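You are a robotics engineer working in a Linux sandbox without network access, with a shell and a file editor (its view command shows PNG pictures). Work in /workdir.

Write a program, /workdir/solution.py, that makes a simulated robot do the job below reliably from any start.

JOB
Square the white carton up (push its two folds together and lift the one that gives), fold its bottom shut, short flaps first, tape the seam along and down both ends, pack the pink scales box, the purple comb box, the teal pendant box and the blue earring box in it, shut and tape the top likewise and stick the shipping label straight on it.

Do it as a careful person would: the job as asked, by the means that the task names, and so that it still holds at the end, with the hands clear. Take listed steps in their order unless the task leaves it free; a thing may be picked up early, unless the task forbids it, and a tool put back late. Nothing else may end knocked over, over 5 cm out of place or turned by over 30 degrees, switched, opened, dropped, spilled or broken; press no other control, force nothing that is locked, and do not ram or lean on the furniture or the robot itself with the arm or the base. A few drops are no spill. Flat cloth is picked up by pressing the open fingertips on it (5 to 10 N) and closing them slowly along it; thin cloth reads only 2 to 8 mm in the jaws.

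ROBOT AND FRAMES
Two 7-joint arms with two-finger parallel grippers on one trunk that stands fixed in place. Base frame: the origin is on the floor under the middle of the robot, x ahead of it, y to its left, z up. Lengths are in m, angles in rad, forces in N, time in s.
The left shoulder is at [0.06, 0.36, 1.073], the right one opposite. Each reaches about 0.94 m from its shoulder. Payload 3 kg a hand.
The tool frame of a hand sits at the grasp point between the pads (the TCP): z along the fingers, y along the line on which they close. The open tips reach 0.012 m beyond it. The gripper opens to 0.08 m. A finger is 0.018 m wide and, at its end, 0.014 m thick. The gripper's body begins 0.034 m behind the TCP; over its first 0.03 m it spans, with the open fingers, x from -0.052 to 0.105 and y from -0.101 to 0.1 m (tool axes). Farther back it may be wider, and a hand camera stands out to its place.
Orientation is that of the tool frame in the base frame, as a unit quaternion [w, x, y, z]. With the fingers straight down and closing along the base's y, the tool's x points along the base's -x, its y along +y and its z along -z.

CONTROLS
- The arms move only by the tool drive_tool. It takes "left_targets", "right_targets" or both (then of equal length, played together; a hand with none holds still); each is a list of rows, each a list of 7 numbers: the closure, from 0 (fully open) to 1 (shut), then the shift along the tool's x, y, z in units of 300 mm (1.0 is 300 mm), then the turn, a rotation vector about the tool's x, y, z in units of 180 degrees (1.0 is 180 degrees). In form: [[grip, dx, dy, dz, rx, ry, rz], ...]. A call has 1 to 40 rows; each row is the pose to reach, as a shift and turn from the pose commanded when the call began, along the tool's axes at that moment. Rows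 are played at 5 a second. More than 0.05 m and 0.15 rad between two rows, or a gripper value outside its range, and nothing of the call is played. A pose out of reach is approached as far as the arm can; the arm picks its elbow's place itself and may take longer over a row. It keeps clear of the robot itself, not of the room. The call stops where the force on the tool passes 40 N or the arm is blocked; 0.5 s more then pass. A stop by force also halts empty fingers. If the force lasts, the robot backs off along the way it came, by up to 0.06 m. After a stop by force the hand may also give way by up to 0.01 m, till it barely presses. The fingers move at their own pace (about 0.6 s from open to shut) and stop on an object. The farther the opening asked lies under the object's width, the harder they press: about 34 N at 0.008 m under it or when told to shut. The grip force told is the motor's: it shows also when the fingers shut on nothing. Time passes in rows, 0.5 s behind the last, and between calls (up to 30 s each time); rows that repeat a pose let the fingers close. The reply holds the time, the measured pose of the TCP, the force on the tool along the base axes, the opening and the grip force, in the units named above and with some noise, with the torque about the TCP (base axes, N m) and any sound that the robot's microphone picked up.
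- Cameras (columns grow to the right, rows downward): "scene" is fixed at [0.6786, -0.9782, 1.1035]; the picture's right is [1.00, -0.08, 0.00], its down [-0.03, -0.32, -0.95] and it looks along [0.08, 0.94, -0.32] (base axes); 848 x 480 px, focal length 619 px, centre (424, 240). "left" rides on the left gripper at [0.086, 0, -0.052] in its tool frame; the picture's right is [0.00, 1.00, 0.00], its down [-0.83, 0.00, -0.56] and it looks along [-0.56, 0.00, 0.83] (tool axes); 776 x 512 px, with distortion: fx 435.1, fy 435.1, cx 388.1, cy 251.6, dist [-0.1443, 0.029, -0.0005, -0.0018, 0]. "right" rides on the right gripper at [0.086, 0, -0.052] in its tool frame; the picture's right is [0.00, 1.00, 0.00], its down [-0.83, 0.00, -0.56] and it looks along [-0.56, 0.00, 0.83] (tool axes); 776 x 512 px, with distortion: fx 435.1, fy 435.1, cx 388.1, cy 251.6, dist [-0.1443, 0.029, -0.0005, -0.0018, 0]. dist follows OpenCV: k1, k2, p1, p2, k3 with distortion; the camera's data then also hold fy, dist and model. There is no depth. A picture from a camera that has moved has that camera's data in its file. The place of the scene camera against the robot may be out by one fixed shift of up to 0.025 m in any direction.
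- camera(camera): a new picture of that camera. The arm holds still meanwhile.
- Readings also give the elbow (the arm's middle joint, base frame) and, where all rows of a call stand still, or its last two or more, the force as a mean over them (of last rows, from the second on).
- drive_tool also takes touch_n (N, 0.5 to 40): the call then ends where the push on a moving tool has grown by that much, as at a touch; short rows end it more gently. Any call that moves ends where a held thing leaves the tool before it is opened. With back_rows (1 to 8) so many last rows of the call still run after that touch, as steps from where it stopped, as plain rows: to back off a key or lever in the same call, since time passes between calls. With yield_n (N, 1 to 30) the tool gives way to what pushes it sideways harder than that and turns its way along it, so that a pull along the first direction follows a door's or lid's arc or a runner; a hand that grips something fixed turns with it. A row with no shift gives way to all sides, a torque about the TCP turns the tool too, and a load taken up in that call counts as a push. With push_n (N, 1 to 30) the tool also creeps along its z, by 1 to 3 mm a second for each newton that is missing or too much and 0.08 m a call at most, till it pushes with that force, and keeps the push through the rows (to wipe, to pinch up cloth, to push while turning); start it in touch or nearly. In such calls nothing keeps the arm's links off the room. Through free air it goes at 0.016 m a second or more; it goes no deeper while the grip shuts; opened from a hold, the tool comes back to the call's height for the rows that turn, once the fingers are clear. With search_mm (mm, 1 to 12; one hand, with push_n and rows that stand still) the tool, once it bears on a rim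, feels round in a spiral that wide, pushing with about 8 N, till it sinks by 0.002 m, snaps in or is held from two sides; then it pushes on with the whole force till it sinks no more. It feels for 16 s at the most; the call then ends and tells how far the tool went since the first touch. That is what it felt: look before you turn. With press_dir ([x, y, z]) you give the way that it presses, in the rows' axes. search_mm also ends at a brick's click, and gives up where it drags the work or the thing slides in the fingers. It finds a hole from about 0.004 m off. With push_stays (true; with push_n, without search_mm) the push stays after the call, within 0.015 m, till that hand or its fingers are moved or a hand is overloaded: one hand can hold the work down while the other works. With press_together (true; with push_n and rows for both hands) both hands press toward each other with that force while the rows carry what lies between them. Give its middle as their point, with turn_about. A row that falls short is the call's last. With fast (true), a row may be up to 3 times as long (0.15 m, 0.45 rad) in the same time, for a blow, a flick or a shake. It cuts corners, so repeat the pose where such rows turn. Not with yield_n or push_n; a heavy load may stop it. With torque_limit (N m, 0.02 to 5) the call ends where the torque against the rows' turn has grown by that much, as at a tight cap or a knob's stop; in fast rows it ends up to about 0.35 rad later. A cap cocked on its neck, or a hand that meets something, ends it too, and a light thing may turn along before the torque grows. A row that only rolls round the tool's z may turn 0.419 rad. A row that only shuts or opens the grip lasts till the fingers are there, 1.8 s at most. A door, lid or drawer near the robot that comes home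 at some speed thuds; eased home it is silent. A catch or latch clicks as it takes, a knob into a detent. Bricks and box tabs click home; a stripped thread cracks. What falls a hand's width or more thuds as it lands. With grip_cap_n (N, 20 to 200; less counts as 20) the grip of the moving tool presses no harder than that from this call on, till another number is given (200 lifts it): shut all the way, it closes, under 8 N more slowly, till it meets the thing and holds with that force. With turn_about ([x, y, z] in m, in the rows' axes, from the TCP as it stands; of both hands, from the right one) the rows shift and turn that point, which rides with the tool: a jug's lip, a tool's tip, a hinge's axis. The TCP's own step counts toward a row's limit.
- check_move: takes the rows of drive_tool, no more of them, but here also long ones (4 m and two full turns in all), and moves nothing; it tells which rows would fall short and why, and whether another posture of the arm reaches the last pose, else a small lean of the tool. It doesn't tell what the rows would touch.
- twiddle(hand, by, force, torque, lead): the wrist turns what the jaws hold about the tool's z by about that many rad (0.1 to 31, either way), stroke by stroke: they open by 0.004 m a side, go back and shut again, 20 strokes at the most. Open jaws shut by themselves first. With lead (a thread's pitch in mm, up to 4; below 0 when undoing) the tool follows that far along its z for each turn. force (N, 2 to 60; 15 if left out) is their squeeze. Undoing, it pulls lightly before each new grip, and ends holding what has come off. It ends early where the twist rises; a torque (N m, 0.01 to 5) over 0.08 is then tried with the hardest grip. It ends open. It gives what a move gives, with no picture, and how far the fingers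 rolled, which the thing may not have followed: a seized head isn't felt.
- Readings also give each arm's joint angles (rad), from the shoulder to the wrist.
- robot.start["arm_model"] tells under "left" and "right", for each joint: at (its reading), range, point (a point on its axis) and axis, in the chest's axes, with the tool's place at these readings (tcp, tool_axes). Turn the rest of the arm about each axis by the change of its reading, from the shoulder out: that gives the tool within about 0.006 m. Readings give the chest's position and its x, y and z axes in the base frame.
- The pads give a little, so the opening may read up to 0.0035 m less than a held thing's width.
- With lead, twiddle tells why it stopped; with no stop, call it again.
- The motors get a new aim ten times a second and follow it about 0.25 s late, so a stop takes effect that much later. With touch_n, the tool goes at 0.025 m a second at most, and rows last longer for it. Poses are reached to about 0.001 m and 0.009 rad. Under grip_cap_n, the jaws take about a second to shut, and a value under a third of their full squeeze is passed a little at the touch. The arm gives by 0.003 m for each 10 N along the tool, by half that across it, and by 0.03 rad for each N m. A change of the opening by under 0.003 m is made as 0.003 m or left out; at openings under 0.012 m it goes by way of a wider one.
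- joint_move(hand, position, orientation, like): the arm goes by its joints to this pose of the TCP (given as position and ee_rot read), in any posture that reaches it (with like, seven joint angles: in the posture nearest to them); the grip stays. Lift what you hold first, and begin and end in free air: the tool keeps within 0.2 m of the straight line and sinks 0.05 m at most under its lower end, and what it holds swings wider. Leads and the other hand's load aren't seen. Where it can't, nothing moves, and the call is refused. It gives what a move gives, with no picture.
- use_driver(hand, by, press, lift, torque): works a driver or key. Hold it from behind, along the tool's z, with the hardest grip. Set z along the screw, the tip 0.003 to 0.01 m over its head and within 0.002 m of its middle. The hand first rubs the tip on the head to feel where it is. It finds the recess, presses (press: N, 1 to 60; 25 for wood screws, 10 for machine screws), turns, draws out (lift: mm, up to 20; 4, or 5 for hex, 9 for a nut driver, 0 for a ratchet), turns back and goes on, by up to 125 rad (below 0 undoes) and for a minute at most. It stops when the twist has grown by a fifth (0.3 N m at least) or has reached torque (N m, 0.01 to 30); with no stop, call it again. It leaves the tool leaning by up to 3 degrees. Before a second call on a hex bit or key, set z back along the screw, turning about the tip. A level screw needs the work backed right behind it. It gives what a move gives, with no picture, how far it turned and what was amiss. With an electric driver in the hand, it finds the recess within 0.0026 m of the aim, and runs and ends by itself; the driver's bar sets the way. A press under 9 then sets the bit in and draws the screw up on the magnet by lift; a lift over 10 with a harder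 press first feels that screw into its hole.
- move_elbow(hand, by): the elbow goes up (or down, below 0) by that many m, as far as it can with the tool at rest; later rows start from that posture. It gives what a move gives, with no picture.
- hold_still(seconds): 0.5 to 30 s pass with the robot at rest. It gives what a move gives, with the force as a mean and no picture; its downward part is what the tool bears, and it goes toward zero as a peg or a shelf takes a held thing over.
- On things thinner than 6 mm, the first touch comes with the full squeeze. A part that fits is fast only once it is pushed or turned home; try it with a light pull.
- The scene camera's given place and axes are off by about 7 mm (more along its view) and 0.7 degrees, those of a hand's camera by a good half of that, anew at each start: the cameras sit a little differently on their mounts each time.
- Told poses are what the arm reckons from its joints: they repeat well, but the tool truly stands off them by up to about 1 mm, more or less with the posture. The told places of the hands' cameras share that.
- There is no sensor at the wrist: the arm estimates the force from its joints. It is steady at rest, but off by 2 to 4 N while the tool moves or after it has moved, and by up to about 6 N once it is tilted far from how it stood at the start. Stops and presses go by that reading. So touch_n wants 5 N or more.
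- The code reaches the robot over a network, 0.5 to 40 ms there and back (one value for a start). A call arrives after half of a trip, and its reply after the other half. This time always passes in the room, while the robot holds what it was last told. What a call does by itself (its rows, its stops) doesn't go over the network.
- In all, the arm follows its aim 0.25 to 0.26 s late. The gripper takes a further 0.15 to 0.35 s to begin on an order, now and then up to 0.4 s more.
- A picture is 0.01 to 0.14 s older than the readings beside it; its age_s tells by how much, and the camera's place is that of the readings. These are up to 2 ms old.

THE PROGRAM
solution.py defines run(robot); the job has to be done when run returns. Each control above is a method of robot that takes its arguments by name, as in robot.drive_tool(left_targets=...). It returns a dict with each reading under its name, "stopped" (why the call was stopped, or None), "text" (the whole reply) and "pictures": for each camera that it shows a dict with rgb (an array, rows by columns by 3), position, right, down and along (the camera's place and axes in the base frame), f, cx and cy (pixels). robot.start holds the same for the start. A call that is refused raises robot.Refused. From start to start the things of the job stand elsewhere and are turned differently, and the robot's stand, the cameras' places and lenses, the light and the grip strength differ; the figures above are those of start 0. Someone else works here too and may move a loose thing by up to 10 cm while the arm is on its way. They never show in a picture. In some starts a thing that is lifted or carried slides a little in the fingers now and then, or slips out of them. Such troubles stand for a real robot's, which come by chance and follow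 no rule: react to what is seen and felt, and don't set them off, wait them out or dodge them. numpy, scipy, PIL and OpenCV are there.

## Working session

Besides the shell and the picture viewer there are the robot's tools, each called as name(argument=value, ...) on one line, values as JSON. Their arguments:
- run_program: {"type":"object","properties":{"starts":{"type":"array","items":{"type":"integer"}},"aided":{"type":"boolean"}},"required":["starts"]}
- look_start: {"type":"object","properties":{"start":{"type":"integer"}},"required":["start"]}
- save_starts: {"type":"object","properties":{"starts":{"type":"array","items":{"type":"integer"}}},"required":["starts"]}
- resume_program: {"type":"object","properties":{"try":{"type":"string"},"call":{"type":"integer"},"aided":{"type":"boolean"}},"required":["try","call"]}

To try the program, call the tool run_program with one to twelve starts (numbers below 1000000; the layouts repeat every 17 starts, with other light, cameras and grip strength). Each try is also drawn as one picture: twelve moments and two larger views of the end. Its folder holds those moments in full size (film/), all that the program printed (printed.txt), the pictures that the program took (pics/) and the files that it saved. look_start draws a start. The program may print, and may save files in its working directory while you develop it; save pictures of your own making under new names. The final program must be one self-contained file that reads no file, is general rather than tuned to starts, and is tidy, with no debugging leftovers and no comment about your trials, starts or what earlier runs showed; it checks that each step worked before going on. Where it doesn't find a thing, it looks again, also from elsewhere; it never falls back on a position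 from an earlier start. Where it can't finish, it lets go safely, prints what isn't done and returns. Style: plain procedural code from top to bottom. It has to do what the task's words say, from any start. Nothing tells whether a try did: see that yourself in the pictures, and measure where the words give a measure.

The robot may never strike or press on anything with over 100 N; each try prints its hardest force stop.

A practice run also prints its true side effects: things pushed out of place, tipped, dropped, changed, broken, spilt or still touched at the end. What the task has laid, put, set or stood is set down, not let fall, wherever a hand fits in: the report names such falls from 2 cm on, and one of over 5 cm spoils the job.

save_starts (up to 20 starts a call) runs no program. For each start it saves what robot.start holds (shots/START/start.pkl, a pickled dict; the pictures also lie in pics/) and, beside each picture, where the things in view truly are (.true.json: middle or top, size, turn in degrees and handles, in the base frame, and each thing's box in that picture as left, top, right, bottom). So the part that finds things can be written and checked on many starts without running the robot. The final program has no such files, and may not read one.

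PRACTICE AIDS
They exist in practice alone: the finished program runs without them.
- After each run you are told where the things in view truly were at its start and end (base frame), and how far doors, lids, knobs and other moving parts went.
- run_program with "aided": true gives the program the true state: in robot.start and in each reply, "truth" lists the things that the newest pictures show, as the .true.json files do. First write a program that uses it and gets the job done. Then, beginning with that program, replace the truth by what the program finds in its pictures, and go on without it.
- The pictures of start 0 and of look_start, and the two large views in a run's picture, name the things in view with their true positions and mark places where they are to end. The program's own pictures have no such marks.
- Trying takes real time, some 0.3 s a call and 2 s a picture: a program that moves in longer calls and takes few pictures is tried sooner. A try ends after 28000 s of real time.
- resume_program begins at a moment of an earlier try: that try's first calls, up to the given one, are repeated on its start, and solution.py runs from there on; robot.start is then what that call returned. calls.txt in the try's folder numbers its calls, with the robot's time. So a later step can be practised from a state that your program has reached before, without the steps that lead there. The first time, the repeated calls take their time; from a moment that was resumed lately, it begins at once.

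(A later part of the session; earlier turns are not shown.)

resume_program(try="055_start8", call=56)

```text
start 8: the program ran to its end; ended at 163 s after 16 calls; force stops 0; side effects: none; picture: runs/057_start8/film.png
truly, at the start (base frame, m): white carton middle [0.718, -0.184, 0.742], turned -95.0 degrees; pink scales box middle [0.653, 0.148, 0.756], turned -100.0 degrees; white carton inside top [0.673, -0.18, 0.828], turned -95.0 degrees; purple comb box middle [0.625, 0.032, 0.752], turned 15.0 degrees; teal pendant box middle [0.729, 0.29, 0.754], turned 44.0 degrees; blue earring box middle [0.768, 0.16, 0.755], turned -94.0 degrees; shipping label middle [0.75, 0.044, 0.815], turned -97.0 degrees; label feeder middle [0.775, 0.041, 0.777], turned -97.0 degrees; white carton left bottom flap middle [0.631, -0.141, 0.749], turned to 0.0 degrees (shut 90.0, open 0.0); white carton front bottom flap middle [0.624, -0.175, 0.742], turned to 0.0 degrees (shut 90.0, open 0.0); white carton back bottom flap middle [0.609, -0.345, 0.752], turned to 0.0 degrees (shut 90.0, open 0.0); white carton right bottom flap middle [0.61, -0.38, 0.745], turned to -0.0 degrees (shut 90.0, open 0.0); white carton left wall middle [0.721, -0.149, 0.749], turned to 2.0 degrees (shut 90.0, open 0.0); white carton back wall middle [0.703, -0.353, 0.752], turned to 178.0 degrees (shut 90.0, open 0.0); white carton right wall middle [0.7, -0.388, 0.745], turned to 2.0 degrees (shut 90.0, open 0.0)
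truly, at the end (base frame, m): white carton middle [0.642, -0.051, 0.876], turned -180.0 degrees; shipping label middle [0.75, 0.044, 0.815], turned -97.0 degrees; white carton back bottom flap middle [0.642, -0.225, 0.97], turned to 0.0 degrees (shut 90.0, open 0.0); white carton back wall middle [0.642, -0.225, 0.876], turned to 90.6 degrees (shut 90.0, open 0.0); white carton front bottom flap middle [0.642, -0.051, 0.97], turned to 0.0 degrees (shut 90.0, open 0.0); white carton back top flap middle [0.642, -0.225, 0.783], turned to 0.1 degrees (shut 90.0, open 0.0); white carton left bottom flap middle [0.764, -0.137, 0.966], turned to 0.1 degrees (shut 90.0, open 0.0); white carton left wall middle [0.764, -0.137, 0.876], turned to 89.4 degrees (shut 90.0, open 0.0); white carton left top flap middle [0.764, -0.137, 0.787], turned to 0.1 degrees (shut 90.0, open 0.0); white carton right bottom flap middle [0.52, -0.138, 0.966], turned to 0.0 degrees (shut 90.0, open 0.0); white carton right wall middle [0.52, -0.139, 0.876], turned to 89.4 degrees (shut 90.0, open 0.0); white carton front top flap middle [0.642, -0.051, 0.783], turned to 0.5 degrees (shut 90.0, open 0.0); label feeder middle [0.775, 0.041, 0.777], turned -97.0 degrees; white carton right top flap middle [0.52, -0.138, 0.787], turned to 0.0 degrees (shut 90.0, open 0.0); teal tape gun middle [0.767, -0.59, 0.769], turned 21.0 degrees; carton leaflet middle [1.085, -0.211, 0.873], turned -82.0 degrees
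truly, parts that move: white carton left bottom flap turns from 90 (shut) to 0 (open) degrees: 0 at the start, 0 to 0.1 on the way, 0.1 at the end; white carton front bottom flap turns from 90 (shut) to 0 (open) degrees: 0 at the start, 0 to 0 on the way, 0 at the end; white carton back bottom flap turns from 90 (shut) to 0 (open) degrees: 0 at the start, 0 to 0 on the way, 0 at the end; white carton right bottom flap turns from 90 (shut) to 0 (open) degrees: -0 at the start, -0 to -0 on the way, 0 at the end; white carton left wall turns from 90 (shut) to 0 (open) degrees: 2 at the start, 2 to 89.4 on the way, 89.4 at the end; white carton back wall turns from 90 (shut) to 0 (open) degrees: 178 at the start, 90.6 to 178 on the way, 90.6 at the end; white carton right wall turns from 90 (shut) to 0 (open) degrees: 2 at the start, 2 to 89.4 on the way, 89.4 at the end; white carton front top flap turns from 90 (shut) to 0 (open) degrees: 0.5 at the start, 0.5 to 0.5 on the way, 0.5 at the end
up 126.0 [0.687 0.041 0.927] [0.341, 0.3551, 1.2389] [-0.079, 0.794, 0.339, 1.698, 1.538, 1.272, 0.668]
m 127.4 [0.645 0.142 0.929] [0.3081, 0.39, 1.284] [-0.208, 0.621, 0.276, 1.934, 1.447, 1.36, 0.62]
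m 128.7 [0.644 0.06  0.879] [0.344, 0.368, 1.2351] [-0.126, 0.81, 0.344, 1.826, 1.545, 1.302, 0.531]
m 130.1 [0.645 0.142 0.929] [0.3081, 0.3909, 1.2838] [-0.216, 0.621, 0.284, 1.934, 1.442, 1.354, 0.621]
m 131.5 [0.645 0.06  0.879] [0.344, 0.365, 1.235] [-0.112, 0.806, 0.326, 1.827, 1.557, 1.311, 0.522]
m 132.9 [0.645 0.143 0.929] [0.3078, 0.388, 1.2831] [-0.201, 0.621, 0.265, 1.929, 1.443, 1.363, 0.625]
rest 136.6 [0.645 0.142 0.929] [0.3078, 0.388, 1.2831] [-0.201, 0.621, 0.265, 1.929, 1.443, 1.363, 0.625]
pitch 139.8 [0.645 0.1   0.929] [0.3198, 0.3861, 1.27] [-0.208, 0.681, 0.351, 1.904, 1.506, 1.349, -0.986]
pitch 142.9 [0.645 0.1   0.929] [0.3189, 0.3851, 1.2698] [-0.202, 0.679, 0.344, 1.906, 1.513, 1.356, 0.59]
pitch 146.0 [0.645 0.1   0.929] [0.3189, 0.3851, 1.2698] [-0.202, 0.681, 0.344, 1.902, 1.508, 1.354, -0.988]
pitch 149.2 [0.645 0.1   0.93 ] [0.319, 0.3839, 1.27] [-0.197, 0.679, 0.339, 1.904, 1.513, 1.36, 0.59]
vert 154.7 [0.6   0.15  1.049] [0.1719, 0.3238, 1.3781] [0.162, 0.115, 0.216, 1.984, -0.026, 1.044, 0.389]
up 155.6 [0.6   0.15  1.049] [0.1718, 0.3239, 1.3771] [0.161, 0.117, 0.215, 1.984, -0.024, 1.044, 0.389]
30 159.5 [0.646 0.101 0.999] [0.226, 0.3191, 1.351] [0.155, 0.297, 0.178, 1.936, 0.614, 0.841, 1.491]
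60 161.1 [0.646 0.1   0.999] [0.2451, 0.3472, 1.3421] [-0.052, 0.354, 0.284, 1.969, 1.204, 1.018, 0.983]
85 162.6 [0.646 0.101 0.999] [0.279, 0.3743, 1.3149] [-0.19, 0.492, 0.342, 1.958, 1.496, 1.312, 0.724]
```

```bash
cd /workdir && ls && wc -l src/*.py
```

```text
__pycache__
ck.pkl
dev
log.txt
pics
runs
shots
solution.py
src
start0
   89 src/a_geo.py
  106 src/b_move.py
  158 src/c_vis.py
  144 src/d_things.py
  180 src/e_boxes.py
  205 src/f_carton.py
  199 src/g_tape.py
   26 src/h_run.py
 1107 total
```

```bash
cd /workdir && cat src/a_geo.py src/b_move.py src/c_vis.py
```

```text
"""Squares a flat carton up, shuts and tapes its bottom, packs four boxes, shuts and tapes its top and labels it.

Lengths are in m and forces in N; angles are in degrees unless said otherwise. Poses are 4 x 4 matrices.
"""
import cv2
import numpy as np
from scipy.ndimage import map_coordinates
from scipy.optimize import minimize
from scipy.spatial.transform import Rotation

X, Y, Z = np.eye(3)
inv = np.linalg.inv
norm = np.linalg.norm


class Trouble(Exception):
    """A step did not go as it should."""


class Slipped(Trouble):
    """What a hand held has left its fingers."""


# ---------------------------------------------------------------- geometry

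def unit(v):
    return np.asarray(v, float) / norm(v)


def rot(axis, degrees):
    return Rotation.from_rotvec(unit(axis) * np.radians(degrees)).as_matrix()


def pose(p, R=np.eye(3)):
    T = np.eye(4)
    T[:3, :3], T[:3, 3] = R, p
    return T


def placed(x, y, z, yaw=0.0):
    return pose([x, y, z], rot(Z, yaw))


def raised(T, height):
    return pose(height * Z) @ T


def at_height(T, height):
    return raised(T, height - T[2, 3])


def yaw_of(T):
    return np.degrees(np.arctan2(T[1, 0], T[0, 0]))


def apply(T, points):
    return np.asarray(points, float) @ T[:3, :3].T + T[:3, 3]


def between(A, B, share):
    turn = Rotation.from_matrix(A[:3, :3].T @ B[:3, :3]).as_rotvec()
    return pose(A[:3, 3] + share * (B[:3, 3] - A[:3, 3]), A[:3, :3] @ Rotation.from_rotvec(share * turn).as_matrix())


def close(A, B, distance, angle):
    turn = Rotation.from_matrix(A[:3, :3].T @ B[:3, :3]).magnitude()
    return norm(A[:3, 3] - B[:3, 3]) < distance and np.degrees(turn) < angle


def axes(yaw=0.0, lean=0.0):
    """Tool axes: fingers down and camera toward the robot, turned by yaw, the fingers leant to the camera's side."""
    return rot(Z, yaw) @ rot(Y, 180 + lean)


def tips(point, R, spot=(0, 0, 0.012)):
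    """The tool pose with axes R that puts a spot of the fingers (in tool axes) on a point."""
    return pose(np.asarray(point) - R @ spot, R)


def to_numbers(T):
    """A tool pose as place, tilt from straight down and yaw (rad). Straight lines in these never wind the wrist up."""
    tilt = np.cross(-Z, T[:3, 2])
    tilt *= np.arccos(np.clip(-T[2, 2], -1, 1)) / max(norm(tilt), 1e-9)
    yaw = np.radians(yaw_of(Rotation.from_rotvec(-tilt).as_matrix() @ T[:3, :3] @ axes()))
    return np.r_[T[:3, 3], tilt[:2], (yaw + 3.6) % (2 * np.pi) - 3.6]


def to_pose(numbers):
    return pose(numbers[:3], Rotation.from_rotvec([*numbers[3:5], 0]).as_matrix() @ axes(np.degrees(numbers[5])))


# ---------------------------------------------------------------- moving

HANDS = ("left", "right")
SIDE = {"left": 1, "right": -1}
latest = {}  # the robot, and the newest of its readings
aims = {}  # the pose last asked of each hand
jaws = {}  # the opening last asked of each hand
sounds = []  # what the microphone has picked up


def ask(control, **arguments):
    try:
        latest.update(getattr(latest["robot"], control)(**arguments))
    except latest["robot"].Refused as refusal:
        raise Trouble(f"the robot refused a move: {refusal}") from None
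    for line in latest["text"].splitlines():
        if line.startswith("heard"):
            sounds.extend(line.replace(",", " ").split()[1:])


def tool(hand):
    w, x, y, z = latest[hand + "_ee_rot"]
    return pose(latest[hand + "_position"], Rotation.from_quat([x, y, z, w]).as_matrix())


def force(hand):
    return np.array(latest[hand + "_contact_force"])


def width(hand):
    return latest[hand + "_grip_width"]


def row(hand, T):
    change = inv(aims[hand]) @ T
    turn = Rotation.from_matrix(change[:3, :3]).as_rotvec()
    return np.r_[1 - jaws[hand] / 0.08, change[:3, 3] / 0.3, turn / np.pi].tolist()


def drive(paths, **options):
    """Plays one list of poses for each hand. Returns True if it ended at a touch that was asked for."""
    for first in range(0, max(map(len, paths.values())), 40):
        part = {hand: path[first:first + 40] for hand, path in paths.items()}
        ask("drive_tool", **{hand + "_targets": [row(hand, T) for T in path] for hand, path in part.items()}, **options)
        stop, short = latest["stopped"], "out of reach" in latest["text"]
        for hand, path in part.items():
            aims[hand] = tool(hand) if stop or short else path[-1]
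        if stop and "as much as was asked" in latest["text"]:
            return True
        if stop and "left the tool" in stop:
            raise Slipped("a held thing slipped out of the fingers")
        if stop or (short and not all(close(aims[hand], path[-1], 0.015, 4) for hand, path in part.items())):
            raise Trouble(f"the arm stopped: {stop or 'a pose is out of reach'}")
    return False


def move(left=None, right=None, step=0.04, turn=0.13, rest=0, **options):
    """Takes the hands through a pose or a list of poses, by at most step (m) and turn (rad) a row."""
    goals = {hand: [to_numbers(T) for T in [aims[hand], *np.reshape(goal, (-1, 4, 4))]]
             for hand, goal in zip(HANDS, (left, right)) if goal is not None}
    paths = {hand: [] for hand in goals}
    for k in range(1, max(map(len, goals.values()))):
        legs = {hand: (way[min(k, len(way)) - 1], way[min(k, len(way) - 1)]) for hand, way in goals.items()}
        rows = max(max(norm((b - a)[:3]) / step, (norm((b - a)[3:5]) + abs(b - a)[5]) / turn) for a, b in legs.values())
        for hand, (a, b) in legs.items():
            paths[hand] += [to_pose(q) for q in np.linspace(a, b, int(rows + 1.999) + (rows < 0.001))[1:]]
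    return drive({hand: path + path[-1:] * rest for hand, path in paths.items()}, **options)


def move_both(pairs, **options):
    return move([pair[0] for pair in pairs], [pair[1] for pair in pairs], **options)


def grip(left=None, right=None, **options):
    openings = {hand: opening for hand, opening in zip(HANDS, (left, right)) if opening is not None}
    jaws.update(openings)
    drive({hand: [aims[hand]] for hand in openings}, **options)


def settle(hand):
    """In free air, takes out what the arm's aim has drifted by at stops."""
    goal = aims[hand]
    if not close(goal, tool(hand), 0.0012, 0.6):
        aims[hand] = tool(hand)
        move(**{hand: goal}, rest=1)


def travel(height, **goals):
    """Takes hands up to a height, across and down to their goals in free air."""
    move(**{hand: [at_height(T, max(height, T[2, 3])) for T in (aims[hand], goal)] + [goal]
            for hand, goal in goals.items()}, rest=1)
    for hand in goals:
        settle(hand)


def park(*hands):
    """Lifts hands clear of everything and takes them to their own side."""
    for hand in hands:
        travel(1.08, **{hand: pose([0.58, 0.35 * SIDE[hand] - 0.13, 1.08], axes())})


def reachable(hand, T):
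    shoulder = latest["chest position"] + np.array([0.06, 0.36 * SIDE[hand], 0])
    return norm(apply(T, [0, 0, -0.21]) - shoulder) < 0.795


# ---------------------------------------------------------------- seeing

CAMERA = pose([0.0864, 0, -0.0522], rot(Y, -34.22) @ rot(Z, 90))
# Each hue begins at one colour and is full at another; colours are log(red / green), log(blue / green).
HUES = {"pink": ((0.09, 0.04), (0.23, 0.1)), "purple": ((0.105, 0.16), (0.27, 0.42)),
        "teal": ((0.12, -0.28), (-0.16, -0.19)), "blue": ((-0.08, 0.115), (-0.21, 0.3)),
        "brown": ((0.1, -0.2), (0.22, -0.44))}


def project(view, points):
    """The pixels (column, row) of points in the base frame; NaN behind the camera or far outside."""
    p = (points - view["eye"][:3, 3]) @ view["eye"][:3, :3]
    depth = np.where(p[..., 2] > 0.01, p[..., 2], np.nan)
    x, y = p[..., 0] / depth, p[..., 1] / depth
    r2 = x * x + y * y
    k1, k2, p1, p2, k3 = view["dist"]
    k = np.where(r2 < 2.0, 1 + r2 * (k1 + r2 * (k2 + r2 * k3)), np.nan)
    return (view["cx"] + view["f"] * (x * k + 2 * p1 * x * y + p2 * (r2 + 2 * x * x)),
            view["cy"] + view["fy"] * (y * k + 2 * p2 * x * y + p1 * (r2 + 2 * y * y)))


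def sample(view, layer, points):
    """A layer's values at the points; NaN outside the picture and behind the fingers."""
    u, v = np.nan_to_num(project(view, points), nan=-9.0)
    return map_coordinates(view[layer], [v, u], order=1, cval=np.nan)


def make_view(picture, opening, camera):
    """Turns a hand camera's picture into one layer per colour. The fingers' grey, as first seen, is the white."""
    view = {k: picture[k] for k in ("f", "fy", "cx", "cy", "dist")}
    told = pose(picture["position"], np.column_stack([picture[k] for k in ("right", "down", "along")]))
    view["tool"] = tool = told @ inv(CAMERA)
    view["eye"] = tool @ camera["mount"] @ CAMERA
    r, g, b = np.log(cv2.GaussianBlur(picture["rgb"].astype(np.float32), (0, 0), 0.8) + 4).transpose(2, 0, 1)
    view.update(red=r - g, yellow=b - g, light=g)
    greys = apply(tool, [[0.0096, side * (opening / 2 + y), z] for side in (1, -1)
                         for y in (0.0105, 0.0115, 0.0125) for z in (-0.003, 0, 0.003)])
    u, v, light = (view[k] - camera.setdefault(k, np.nanmedian(sample(view, k, greys)))
                   for k in ("red", "yellow", "light"))
    fingers = np.zeros(g.shape, np.uint8)
    for side in (1, -1):
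        corners = [[x, side * (opening / 2 + y), z] for x in (-0.011, 0.012)
                   for y, z in ((-0.002, 0.012), (0.016, 0.012), (-0.002, -0.04), (0.032, -0.03))]
        pixels = np.column_stack(project(view, apply(tool, corners)))
        cv2.fillConvexPoly(fingers, cv2.convexHull(np.int32(pixels[np.isfinite(pixels[:, 0])])), 1)
    hidden = np.where(fingers > 0, np.nan, 0)
    grey = np.clip(2 - np.hypot(u - 0.03, v + 0.04) / 0.1, 0, 1)
    view["pad"] = np.clip(np.median(g) + 0.3 - g, 0, 1)
    view["black"] = np.clip(-0.3 - light, 0, 0.7) / 0.7 + hidden
    view["white"] = grey * np.clip(light + 1.2, 0, 0.6) / 0.6 + hidden
    view["paper"] = grey * np.clip(light + 0.7, 0, 0.7) / 0.7 + hidden
    for name, (begin, full) in HUES.items():
        (a, b), du, dv = np.subtract(full, begin), u - begin[0], v - begin[1]
        view[name] = np.clip((du * a + dv * b - 1.5 * abs(du * b - dv * a)) / (a * a + b * b), 0, 1) + hidden
    return view


def prism(colour, corners, bottom, top, spacing=0.008):
    """An upright prism as points on its edges, each with the normals of the two faces that meet there."""
    a = np.array([[x, y, 0.0] for x, y in corners])
    b = np.roll(a, -1, axis=0)
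    normals = [unit(np.cross(q - p, Z)) for p, q in zip(a, b)]
    points = []
    for i, (p, q) in enumerate(zip(a, b)):
        for start, end, other in ((p + top * Z, q + top * Z, Z), (p + bottom * Z, q + bottom * Z, -Z),
                                  (p + bottom * Z, p + top * Z, normals[i - 1])):
            n = round(norm(end - start) / spacing)
            points += [(start + (k + 0.5) / n * (end - start), normals[i], other) for k in range(n)]
    return (colour, *np.array(points).transpose(1, 0, 2))


def block(colour, size, middle=(0, 0, 0), spacing=0.008):
    (x, y, z), (a, b, c) = middle, np.asarray(size) / 2
    return prism(colour, [(x - a, y - b), (x + a, y - b), (x + a, y + b), (x - a, y + b)], z - c, z + c, spacing)


def drum(colour, x, y, radius, bottom, top):
    angles = np.linspace(0, 2 * np.pi, 20, endpoint=False)
    return prism(colour, np.column_stack([x + radius * np.cos(angles), y + radius * np.sin(angles)]), bottom, top,
                 min(0.008, radius / 2))


def contrast(views, model, poses, reach):
    """For each pose, from 0 to 1: how much of the model's colour ends just at its outline."""
    R, t = poses[:, :3, :3], poses[:, None, :3, 3]
    total = seen = outline = 0
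    for view in views:
        eye = (view["eye"][:3, 3] - t) @ R
        for colour, points, first, second in model:
            rim = (((eye - points) * first).sum(2) > 0) != (((eye - points) * second).sum(2) > 0)
            out = reach * (first + second) / (1 + (first * second).sum(1, keepdims=True))
            inside, outside = (sample(view, colour, p @ R.transpose(0, 2, 1) + t) for p in (points - out, points + out))
            valid = rim & np.isfinite(inside - outside)
            total = total + np.where(valid, inside - outside, 0).sum(1)
            seen, outline = seen + valid.sum(1), outline + rim.sum(1)
    return total / np.maximum(seen, 0.6 * outline / len(views))


def refine(views, model, T, reach, free=(0, 1, 5)):
    """The pose near T whose outline fits best, and how well. free: shifts along and turns about T's axes."""
    lever = max(norm(part[1], axis=1).max() for part in model)

    def moved(values):
        change = np.zeros(6)
        change[list(free)] = values
        return T @ pose(change[:3], Rotation.from_rotvec(change[3:] / lever).as_matrix())

    fine = max(0.0003, 0.003 * min(norm(view["eye"][:3, 3] - T[:3, 3]) for view in views))
    best = np.zeros(len(free))
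    for reach in np.geomspace(reach, fine, 4):
        simplex = best + reach * np.vstack([np.zeros(len(free)), np.eye(len(free))])
        best = minimize(lambda v: -sum(contrast(views, model, moved(v)[None], reach * s)[0] for s in (0.5, 1)), best,
                        method="Nelder-Mead",
                        options=dict(initial_simplex=simplex, xatol=reach / 12, fatol=1, maxfev=60 * len(free))).x
    return moved(best), contrast(views, model, moved(best)[None], 2 * fine)[0]


def search(views, model, middle, radius, yaws, step):
    """The best upright pose of the model within radius of middle, and how well it fits."""
    colour, points = model[0][:2]
    anchor = points.mean(0)
    offsets = np.arange(-radius, radius + 1e-6, step)
    spots = np.array([middle + x * X + y * Y + anchor[2] * Z for x in offsets for y in offsets])
    patch = np.array([[x, y, 0] for x in (-1, 0, 1) for y in (-1, 0, 1)]) * step * 1.5
    filled = np.max([np.nan_to_num(sample(view, colour, spots[:, None] + patch)).mean(1) for view in views], axis=0)
    spots = spots[(filled > 0.3) | (norm((spots - middle)[:, :2], axis=1) < 2 * step)]
    turns = [rot(Z, yaw) for yaw in yaws]
    poses = np.array([pose(spot - R @ anchor, R) for spot in spots for R in turns])
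    thinned = [(part[0], *(a[::max(1, len(a) // 80)] for a in part[1:])) for part in model]
    scores = np.concatenate([contrast(views, thinned, poses[i:i + 2000], step) for i in range(0, len(poses), 2000)])
    fits = []
    for _ in range(3):
        T = poses[scores.argmax()]
        fits.append(refine(views, model, T, step))
        scores[(norm(poses[:, :3, 3] - T[:3, 3], axis=1) < 2.5 * step) & (poses[:, :3, 0] @ T[:3, 0] > 0.9)] = -1
    return max(fits, key=lambda fit: fit[1])


def calibrate(pictures, opening):
    """Finds how a hand's camera sits on its mount from the edges of the dark finger pads."""
    camera = {"mount": np.eye(4)}
    views = [make_view(picture, opening, camera) for picture in pictures]
    view = dict(views[0], pad=np.min([view["pad"] for view in views], axis=0))
    edges = [(np.multiply([x, opening / 2 + y, z], [1, side, 1]), first, second)
             for side in (1, -1) for k in np.linspace(0, 1, 6)
             for x, y, z, first, second in ((0.0096, 0.003 + 0.004 * k, 0.0094, X, Z),
                                            (-0.008, 0.001 + 0.005 * k, -0.0056, -X, -Z),
                                            (0.0096, 0.0091, 0.012 * k - 0.0046, X, side * Y),
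                                            (0.013 * k - 0.0062, 0.0083, -0.0056, -Z, side * Y))]
    pads = [("pad", *np.array(edges).transpose(1, 0, 2))]
    steps = np.arange(-0.0135, 0.014, 0.0015)
    poses = np.array([view["tool"] @ pose([x, y, z]) for x in steps for y in steps for z in steps])
    seen, _ = refine([view], pads, poses[contrast([view], pads, poses, 0.0015).argmax()], 0.0015, (0, 1, 2, 3))
    camera = {"mount": inv(seen) @ view["tool"]}
    make_view(pictures[0], opening, camera)
    return camera
```

```bash
cd /workdir && cat src/d_things.py src/e_boxes.py
```

```text
# ---------------------------------------------------------------- the things on the table

TABLE = 0.74  # height of the table top
BOXES = {"pink": (0.1, 0.055, 0.032), "purple": (0.11, 0.05, 0.024), "teal": (0.07, 0.05, 0.028),
         "blue": (0.055, 0.05, 0.03)}

# The carton's lowest and highest corner at each stage, from the middle of its walls.
SHAPES = {"flat": ([-0.136, -0.207, -0.007], [0.136, 0.207, 0.003]),
          "lying": ([-0.136, -0.0888, -0.1235], [0.136, 0.0888, 0.1235]),
          "standing": ([-0.1235, -0.0888, -0.136], [0.1235, 0.0888, 0.136]),
          "bottom up": ([-0.1235, -0.0888, -0.136], [0.1235, 0.0888, 0.0535]),
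          "on end": ([-0.136, -0.0888, -0.1235], [0.0535, 0.0888, 0.1235]),
          "open": ([-0.1235, -0.0888, -0.052], [0.1235, 0.0888, 0.136]),
          "shut": ([-0.1235, -0.0888, -0.052], [0.1235, 0.0888, 0.0535])}

# What each thing looks like, and the room it takes as blocks (lowest and highest corner), in its own frame.
models = {name: [block(name, size)] for name, size in BOXES.items()}
models["gun"] = [drum("teal", 0.0345, 0.0092, 0.0365, 0.0259, 0.026),
                 block("teal", (0.121, 0.019, 0.032), (-0.092, -0.017, 0), 0.006)]
models["label"] = [block("paper", (0.114, 0.076, 0.0002), spacing=0.004),
                   block("black", (0.118, 0.12, 0.075), (0.03, 0, -0.0375), 0.016)]
solids = {name: [(-np.array(size) / 2, np.array(size) / 2)] for name, size in BOXES.items()}
solids["gun"] = [([-0.153, -0.028, -0.029], [-0.03, -0.005, 0.017]), ([-0.035, -0.045, -0.029], [0.09, 0.03, 0.029]),
                 ([-0.002, 0.03, -0.029], [0.074, 0.063, 0.029]), ([0.09, -0.063, -0.029], [0.154, 0.03, 0.029])]
solids["label"] = [([-0.03, -0.06, -0.075], [0.09, 0.06, 0.002]), ([-0.057, -0.04, -0.004], [-0.03, 0.04, 0.002])]

things = {}  # the poses of the things that are on the table
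cameras = {}


def look(hand):
    ask("camera", camera=hand)
    return make_view(latest["pictures"][hand], width(hand), cameras[hand])


def see(name, views, radius=0.13):
    """Looks for a thing around its last place. Notes its pose and returns True if it is there."""
    last = things[name]
    spread, step = {"gun": (180, 0.008), "label": (60, 0.008), "carton": (45, 0.012)}.get(name, (90, 0.008))
    found, fit = search(views, models[name], last[:3, 3], radius, yaw_of(last) + np.arange(-spread, spread, 9), step)
    if fit > 0.45:
        things[name] = found
    return fit > 0.45


def locate(name, hand, height=0.98):
    """Finds a thing from above its last place, else from places along the table."""
    x, y = things[name][:2, 3]
    spots = [(min(x - 0.02 - 0.8 * (height - 0.98), 0.74), y, height, 0.13)] + [(0.56, y + dy, 1.1, 0.45) for dy in (0, 0.18, -0.18)]
    for x, y, z, radius in spots:
        spot = pose([x, y, z], axes())
        if reachable(hand, spot):
            travel(height, **{hand: spot})
            view = look(hand)
            if see(name, [view], radius):
                return view
    raise Trouble(f"the {name} {'box ' * (name in BOXES)}is not to be seen")


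def shape_carton(stage, T):
    """Notes the carton's stage and place. Flaps are narrower than their walls; those on top are left out."""
    low, high = np.array(SHAPES[stage])
    colour, points, first, second = block("white", high - low, (low + high) / 2)
    along, up, top = {"flat": (1, 0, 1), "lying": (2, 0, 0.11), "on end": (2, 0, 0.11)}.get(stage, (0, 2, 0.048))
    points[abs(points[:, up]) > 0.054, along] *= 1 - 0.004 / high[along]
    if stage == "flat":  # it gapes a little toward its right fold
        points[:, 2] -= 0.02 * points[:, 1] * (points[:, 2] > -0.006)
    keep = points[:, 2] < top
    models["carton"] = [(colour, points[keep], first[keep], second[keep])]
    solids["carton"] = [(low, high)]
    things["carton"] = at_height(T, TABLE - low[2])


def locate_carton():
    """Both hands stand off at the erect carton's sides and look at it."""
    for distance, height, radius in ((0.28, 0.93, 0.12), (0.36, 1.02, 0.25)):
        x, y = things["carton"][:2, 3]
        travel(0, **{hand: pose([x, y + side * distance, height], axes(side * 90, 85)) for hand, side in SIDE.items()})
        if see("carton", [look(hand) for hand in HANDS], radius):
            return things["carton"]
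    raise Trouble("the carton does not have the shape it should")


def survey():
    """Calibrates the hand cameras and finds everything on the table."""
    pictures = {hand: [latest["pictures"][hand]] for hand in HANDS}
    for x, left, right in ((0.55, 0.3, -0.5), (0.62, 0.12, -0.26)):
        move(pose([x, left, 1.08], axes()), pose([x, right, 1.08], axes()), rest=1)
        for hand in HANDS:
            ask("camera", camera=hand)
            pictures[hand].append(latest["pictures"][hand])
    views = {}
    for hand in HANDS:
        cameras[hand] = calibrate(pictures[hand], width(hand))
        views[hand] = [make_view(picture, width(hand), cameras[hand]) for picture in pictures[hand][1:]]
    shape_carton("flat", placed(0.7, -0.2, 0))
    things["gun"] = placed(0.75, -0.5, TABLE + 0.029)
    things["label"] = placed(0.8, 0.15, TABLE + 0.075)
    things.update({name: placed(0.72, 0.2, TABLE + size[2] / 2) for name, size in BOXES.items()})
    for name in things:
        hand = "right" if name in ("carton", "gun") else "left"
        if not see(name, views[hand], 0.3):
            locate(name, hand, 1.05)


# ---------------------------------------------------------------- keeping clear

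def cloud(blocks, spacing=0.012):
    """Points that fill blocks."""
    return np.concatenate([np.stack(np.meshgrid(*[np.linspace(a, b, int((b - a) / spacing) + 2) for a, b in zip(*corners)]),
                                    axis=-1).reshape(-1, 3) for corners in blocks])


BODY = np.concatenate([cloud([([-0.025, -0.102, -0.11], [0.025, 0.102, -0.036]),
                              ([-0.052, -0.02, -0.098], [-0.025, 0.02, -0.058]),
                              ([0.025, -0.015, -0.072], [0.108, 0.015, -0.034])]),
                       cloud([([-0.045, -0.045, -0.22], [0.045, 0.045, -0.11])], 0.025)])
FINGER = cloud([([-0.009, 0, -0.015], [0.009, 0.014, 0.012]), ([-0.01, 0, -0.036], [0.01, 0.026, -0.018])])


def hand_points(T, opening):
    finger = FINGER + opening / 2 * Y
    return apply(T, np.concatenate([BODY, finger, finger * [1, -1, 1]]))


def obstacles(*names):
    return [(things[name], low, high) for name in names for low, high in solids[name]]


def others(name):
    """All that stands on the table but one thing, and the board at the table's far side."""
    return obstacles(*(other for other in things if other != name)) + [(np.eye(4), [0.96, -0.45, 0], [2, 0.1, 2])]


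def gap(points, blocks):
    """The least distance of points from blocks; below 0 where they reach into one."""
    least = np.inf
    for T, low, high in blocks:
        local = (points - T[:3, 3]) @ T[:3, :3]
        outside = np.maximum(low - local, local - high)
        least = min(least, (norm(np.maximum(outside, 0), axis=1) + np.minimum(outside.max(1), 0)).min())
    return least


# ---------------------------------------------------------------- the boxes

WORK = placed(0.645, -0.138, 0)  # where the erect carton stands: both hands reach all round it
CARRY = 0.98  # a height at which a held box passes over the open flaps

# The hand fits into the carton only across its middle, 0.028 m to one side, so the boxes are stacked there. For each:
# that side, where its middle goes across the carton, how high its bottom is, and how far above that it is held.
STACK = {"pink": (1, 0, 0.004, 0.023), "purple": (1, 0, 0.036, 0.016),
         "teal": (-1, -0.036, 0.06, 0.016), "blue": (1, 0.036, 0.06, 0.016)}


def box_grasp(name, B, blocks, room=0.006):
    """The grasp with the most room for the left hand on a box at B, or None. The wrist keeps off the open flaps."""
    side, across, _, hold = STACK[name]
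    best = None
    for yaw in yaw_of(B) + np.arange(-360, 361, 180):
        T = tips([*B[:2, 3], TABLE + hold], axes(yaw), (0.028 - side * across, 0, 0))
        if -170 < yaw < 70 and T[1, 3] > WORK[1, 3] + 0.23 and reachable("left", T) and reachable("left", at_height(T, CARRY)):
            free = min(gap(hand_points(T, BOXES[name][1] + 0.016), blocks), 0.02 - abs(yaw - 60 * side) * 1e-5)
            if free > room:
                best, room = T, free
    return best


def drag_path(name, keep_out, to_grasp):
    """Tool poses that slide a box under two fingertips out of keep_out and, if asked, to where it can be grasped."""
    B, blocks, outline = things[name], others(name), cloud(solids[name])
    x, y, z = B[:3, 3]
    length, _, height = BOXES[name]

    def is_free(T):
        points = hand_points(T, 0.02)
        return (-170 < np.degrees(to_numbers(T)[5]) < 70 and reachable("left", T)
                and min(gap(points, blocks), points[:, 2].min() - TABLE) > 0.008)

    spots = [(tilt, tips(apply(B, [end * (length / 2 - 0.022), 0, height / 2]), axes(yaw, lean) @ rot(X, tilt),
                         (-0.009 * np.sign(lean), 0.024 * np.sign(tilt), 0.012)))
             for lean, tilt in ((0, 0), (-15, 0), (20, 0), (-30, 0), (0, -15), (0, 15), (-25, -15), (-25, 15))
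             for end in (0, -1, 1) for yaw in (0, -30, 30, -60, 60, -90, -120)]
    spots = [(tilt, T) for tilt, T in spots if is_free(T) and is_free(raised(T, 0.05))]
    shifts = np.arange(-0.2, 0.201, 0.02)
    changes = sorted(((dx, dy, turn) for dx in shifts for dy in shifts for turn in range(-60, 61, 30)),
                     key=lambda change: np.hypot(*change[:2]) + abs(change[2]) / 1500)
    room = min(0.005, gap(apply(B, outline), blocks) - 0.001)
    for dx, dy, turn in changes:
        goal = placed(x + dx, y + dy, z, yaw_of(B) + turn)
        if x + dx < min(x, 0.62) or y + dy > max(y, 0.4) or gap(apply(goal, outline), blocks + keep_out) < 0.012:
            continue
        slides = [between(B, goal, share) for share in np.linspace(0, 1, 9)]
        if all(gap(apply(T, outline), blocks) > room for T in slides) and (
                not to_grasp or box_grasp(name, goal, blocks + keep_out, 0.012) is not None):
            for tilt, spot in spots:  # a tilted hand bears with one finger, which cannot turn the box
                path = [T @ inv(B) @ spot for T in slides]
                if not (tilt and turn) and all(map(is_free, path[::-1])):
                    return path
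    return None


def next_drag(name, keep_out, to_grasp):
    """The box to slide, and its path: the given box if it can go, else the nearest one that can make way for it."""
    for wanted in sorted({True, to_grasp}, reverse=True):
        path = drag_path(name, keep_out, wanted)
        if path:
            return name, path
    around = [(pose(things[name][:3, 3]), [-0.11, -0.2, -1], [0.11, 0.16, 0.005])]
    for other in sorted(set(BOXES) & set(things) - {name}, key=lambda other: norm((things[other] - things[name])[:2, 3])):
        path = gap(apply(things[other], cloud(solids[other])), around) < 0 and drag_path(other, keep_out + around, False)
        if path:
            return other, path
    raise Trouble(f"there is no room to take the {name} box")


def hover(name, hand, T, height):
    """Goes to T and looks again. True if the thing is still about where it was."""
    before = things[name]
    travel(height, **{hand: T})
    if see(name, [look(hand)]):
        return close(before, things[name], 0.008, 8)
    move(**{hand: at_height(T, height)})
    locate(name, hand, height)
    return False


def drag_box(name, path):
    before = things[name]
    grip(left=0.02)
    if not hover(name, "left", raised(path[0], 0.04), CARRY):
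        return
    path = [pose(things[name][:3, 3] - before[:3, 3]) @ T for T in path]
    move(left=raised(path[0], 0.01), step=0.01, touch_n=6)
    if move(left=raised(path[0], -0.006), step=0.002, touch_n=5):
        height = aims["left"][2, 3] - 0.0025
        move(left=[at_height(T, height) for T in path], step=0.008, turn=0.06, rest=1)
        things[name] = path[-1] @ inv(path[0]) @ things[name]
    move(left=raised(aims["left"], 0.05))
    locate(name, "left")


def clear_boxes(keep_out):
    """Slides the boxes out of the given blocks."""
    for _ in range(12):
        gaps = {name: gap(apply(things[name], cloud(solids[name])), keep_out) for name in BOXES}
        name = min(gaps, key=gaps.get)
        if gaps[name] > 0:
            return
        drag_box(*next_drag(name, keep_out, False))
    raise Trouble("the boxes are in the carton's way")


def pick_box(name):
    view = locate(name, "left")
    for other in set(BOXES) & set(things) - {name}:
        see(other, [view])
    for _ in range(10):
        grasp = box_grasp(name, things[name], others(name))
        if grasp is None:
            drag_box(*next_drag(name, [], True))
            continue
        before = things[name]
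        grip(left=BOXES[name][1] + 0.016)
        if not hover(name, "left", raised(grasp, 0.045), CARRY):
            continue
        grasp = things[name] @ inv(before) @ grasp
        move(left=raised(grasp, 0.035))
        if not move(left=grasp, step=0.004, rest=1, touch_n=6):
            grip(left=0, grip_cap_n=20)
            if abs(width("left") - BOXES[name][1]) < 0.007:
                return
            grip(left=0.07)
        locate(name, "left")
    raise Trouble(f"the {name} box could not be grasped")


def stow_box(name):
    """Carries the held box into the carton and sets it on the stack. Down on the floor, a tilt keeps the wrist clear."""
    side, _, bottom, hold = STACK[name]
    tilt = 7 if bottom < 0.01 else 0
    K, R = at_height(things["carton"], TABLE), rot(Y, tilt) @ axes(side * 90)
    travel(CARRY, left=at_height(K @ pose(0.028 * Y, R), CARRY))
    for _ in range(4):
        place = K @ pose([-0.001 * tilt, side * 0.028, bottom + hold + 0.0004 * tilt], R)
        move(left=at_height(place, CARRY - 0.02), rest=1)
        if not move(left=raised(place, 0.012), step=0.005, touch_n=9) or aims["left"][2, 3] < TABLE + 0.11:
            break
        # The camera is the first part to come down on a flap's edge; the hand's back meets the other flap later.
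        K = K @ pose(0.005 * (-side if aims["left"][2, 3] > TABLE + 0.148 else side) * Y)
    else:
        raise Trouble("the hand does not fit into the carton")
    if aims["left"][2, 3] < place[2, 3] + 0.014:
        move(left=at_height(place, TABLE + 0.028), step=0.002, touch_n=5)
    grip(left=BOXES[name][1] + 0.012)
    move(left=at_height(place, CARRY - 0.02), step=0.02)


def in_carton(name):
    """Looks into the open carton from above for a box's colour."""
    K = things["carton"]
    travel(CARRY - 0.02, left=at_height(K, CARRY) @ pose([0, 0, 0], axes(90 * STACK[name][0])))
    spots = apply(K, cloud([([-0.11, -0.075, 0], [0.11, 0.075, 0])], 0.005))
    return np.nansum(sample(look("left"), name, spots) > 0.5) > 30


def pack_boxes():
    true_up("open")
    park("right")
    for name in BOXES:
        for _ in range(6):
            try:
                pick_box(name)
                stow_box(name)
            except Slipped:
                grip(left=BOXES[name][1] + 0.012)
            things[name] = placed(*aims["left"][:2, 3], TABLE + BOXES[name][2] / 2)
            if in_carton(name):
                break
        else:
            raise Trouble(f"the {name} box could not be packed")
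        del things[name]
```

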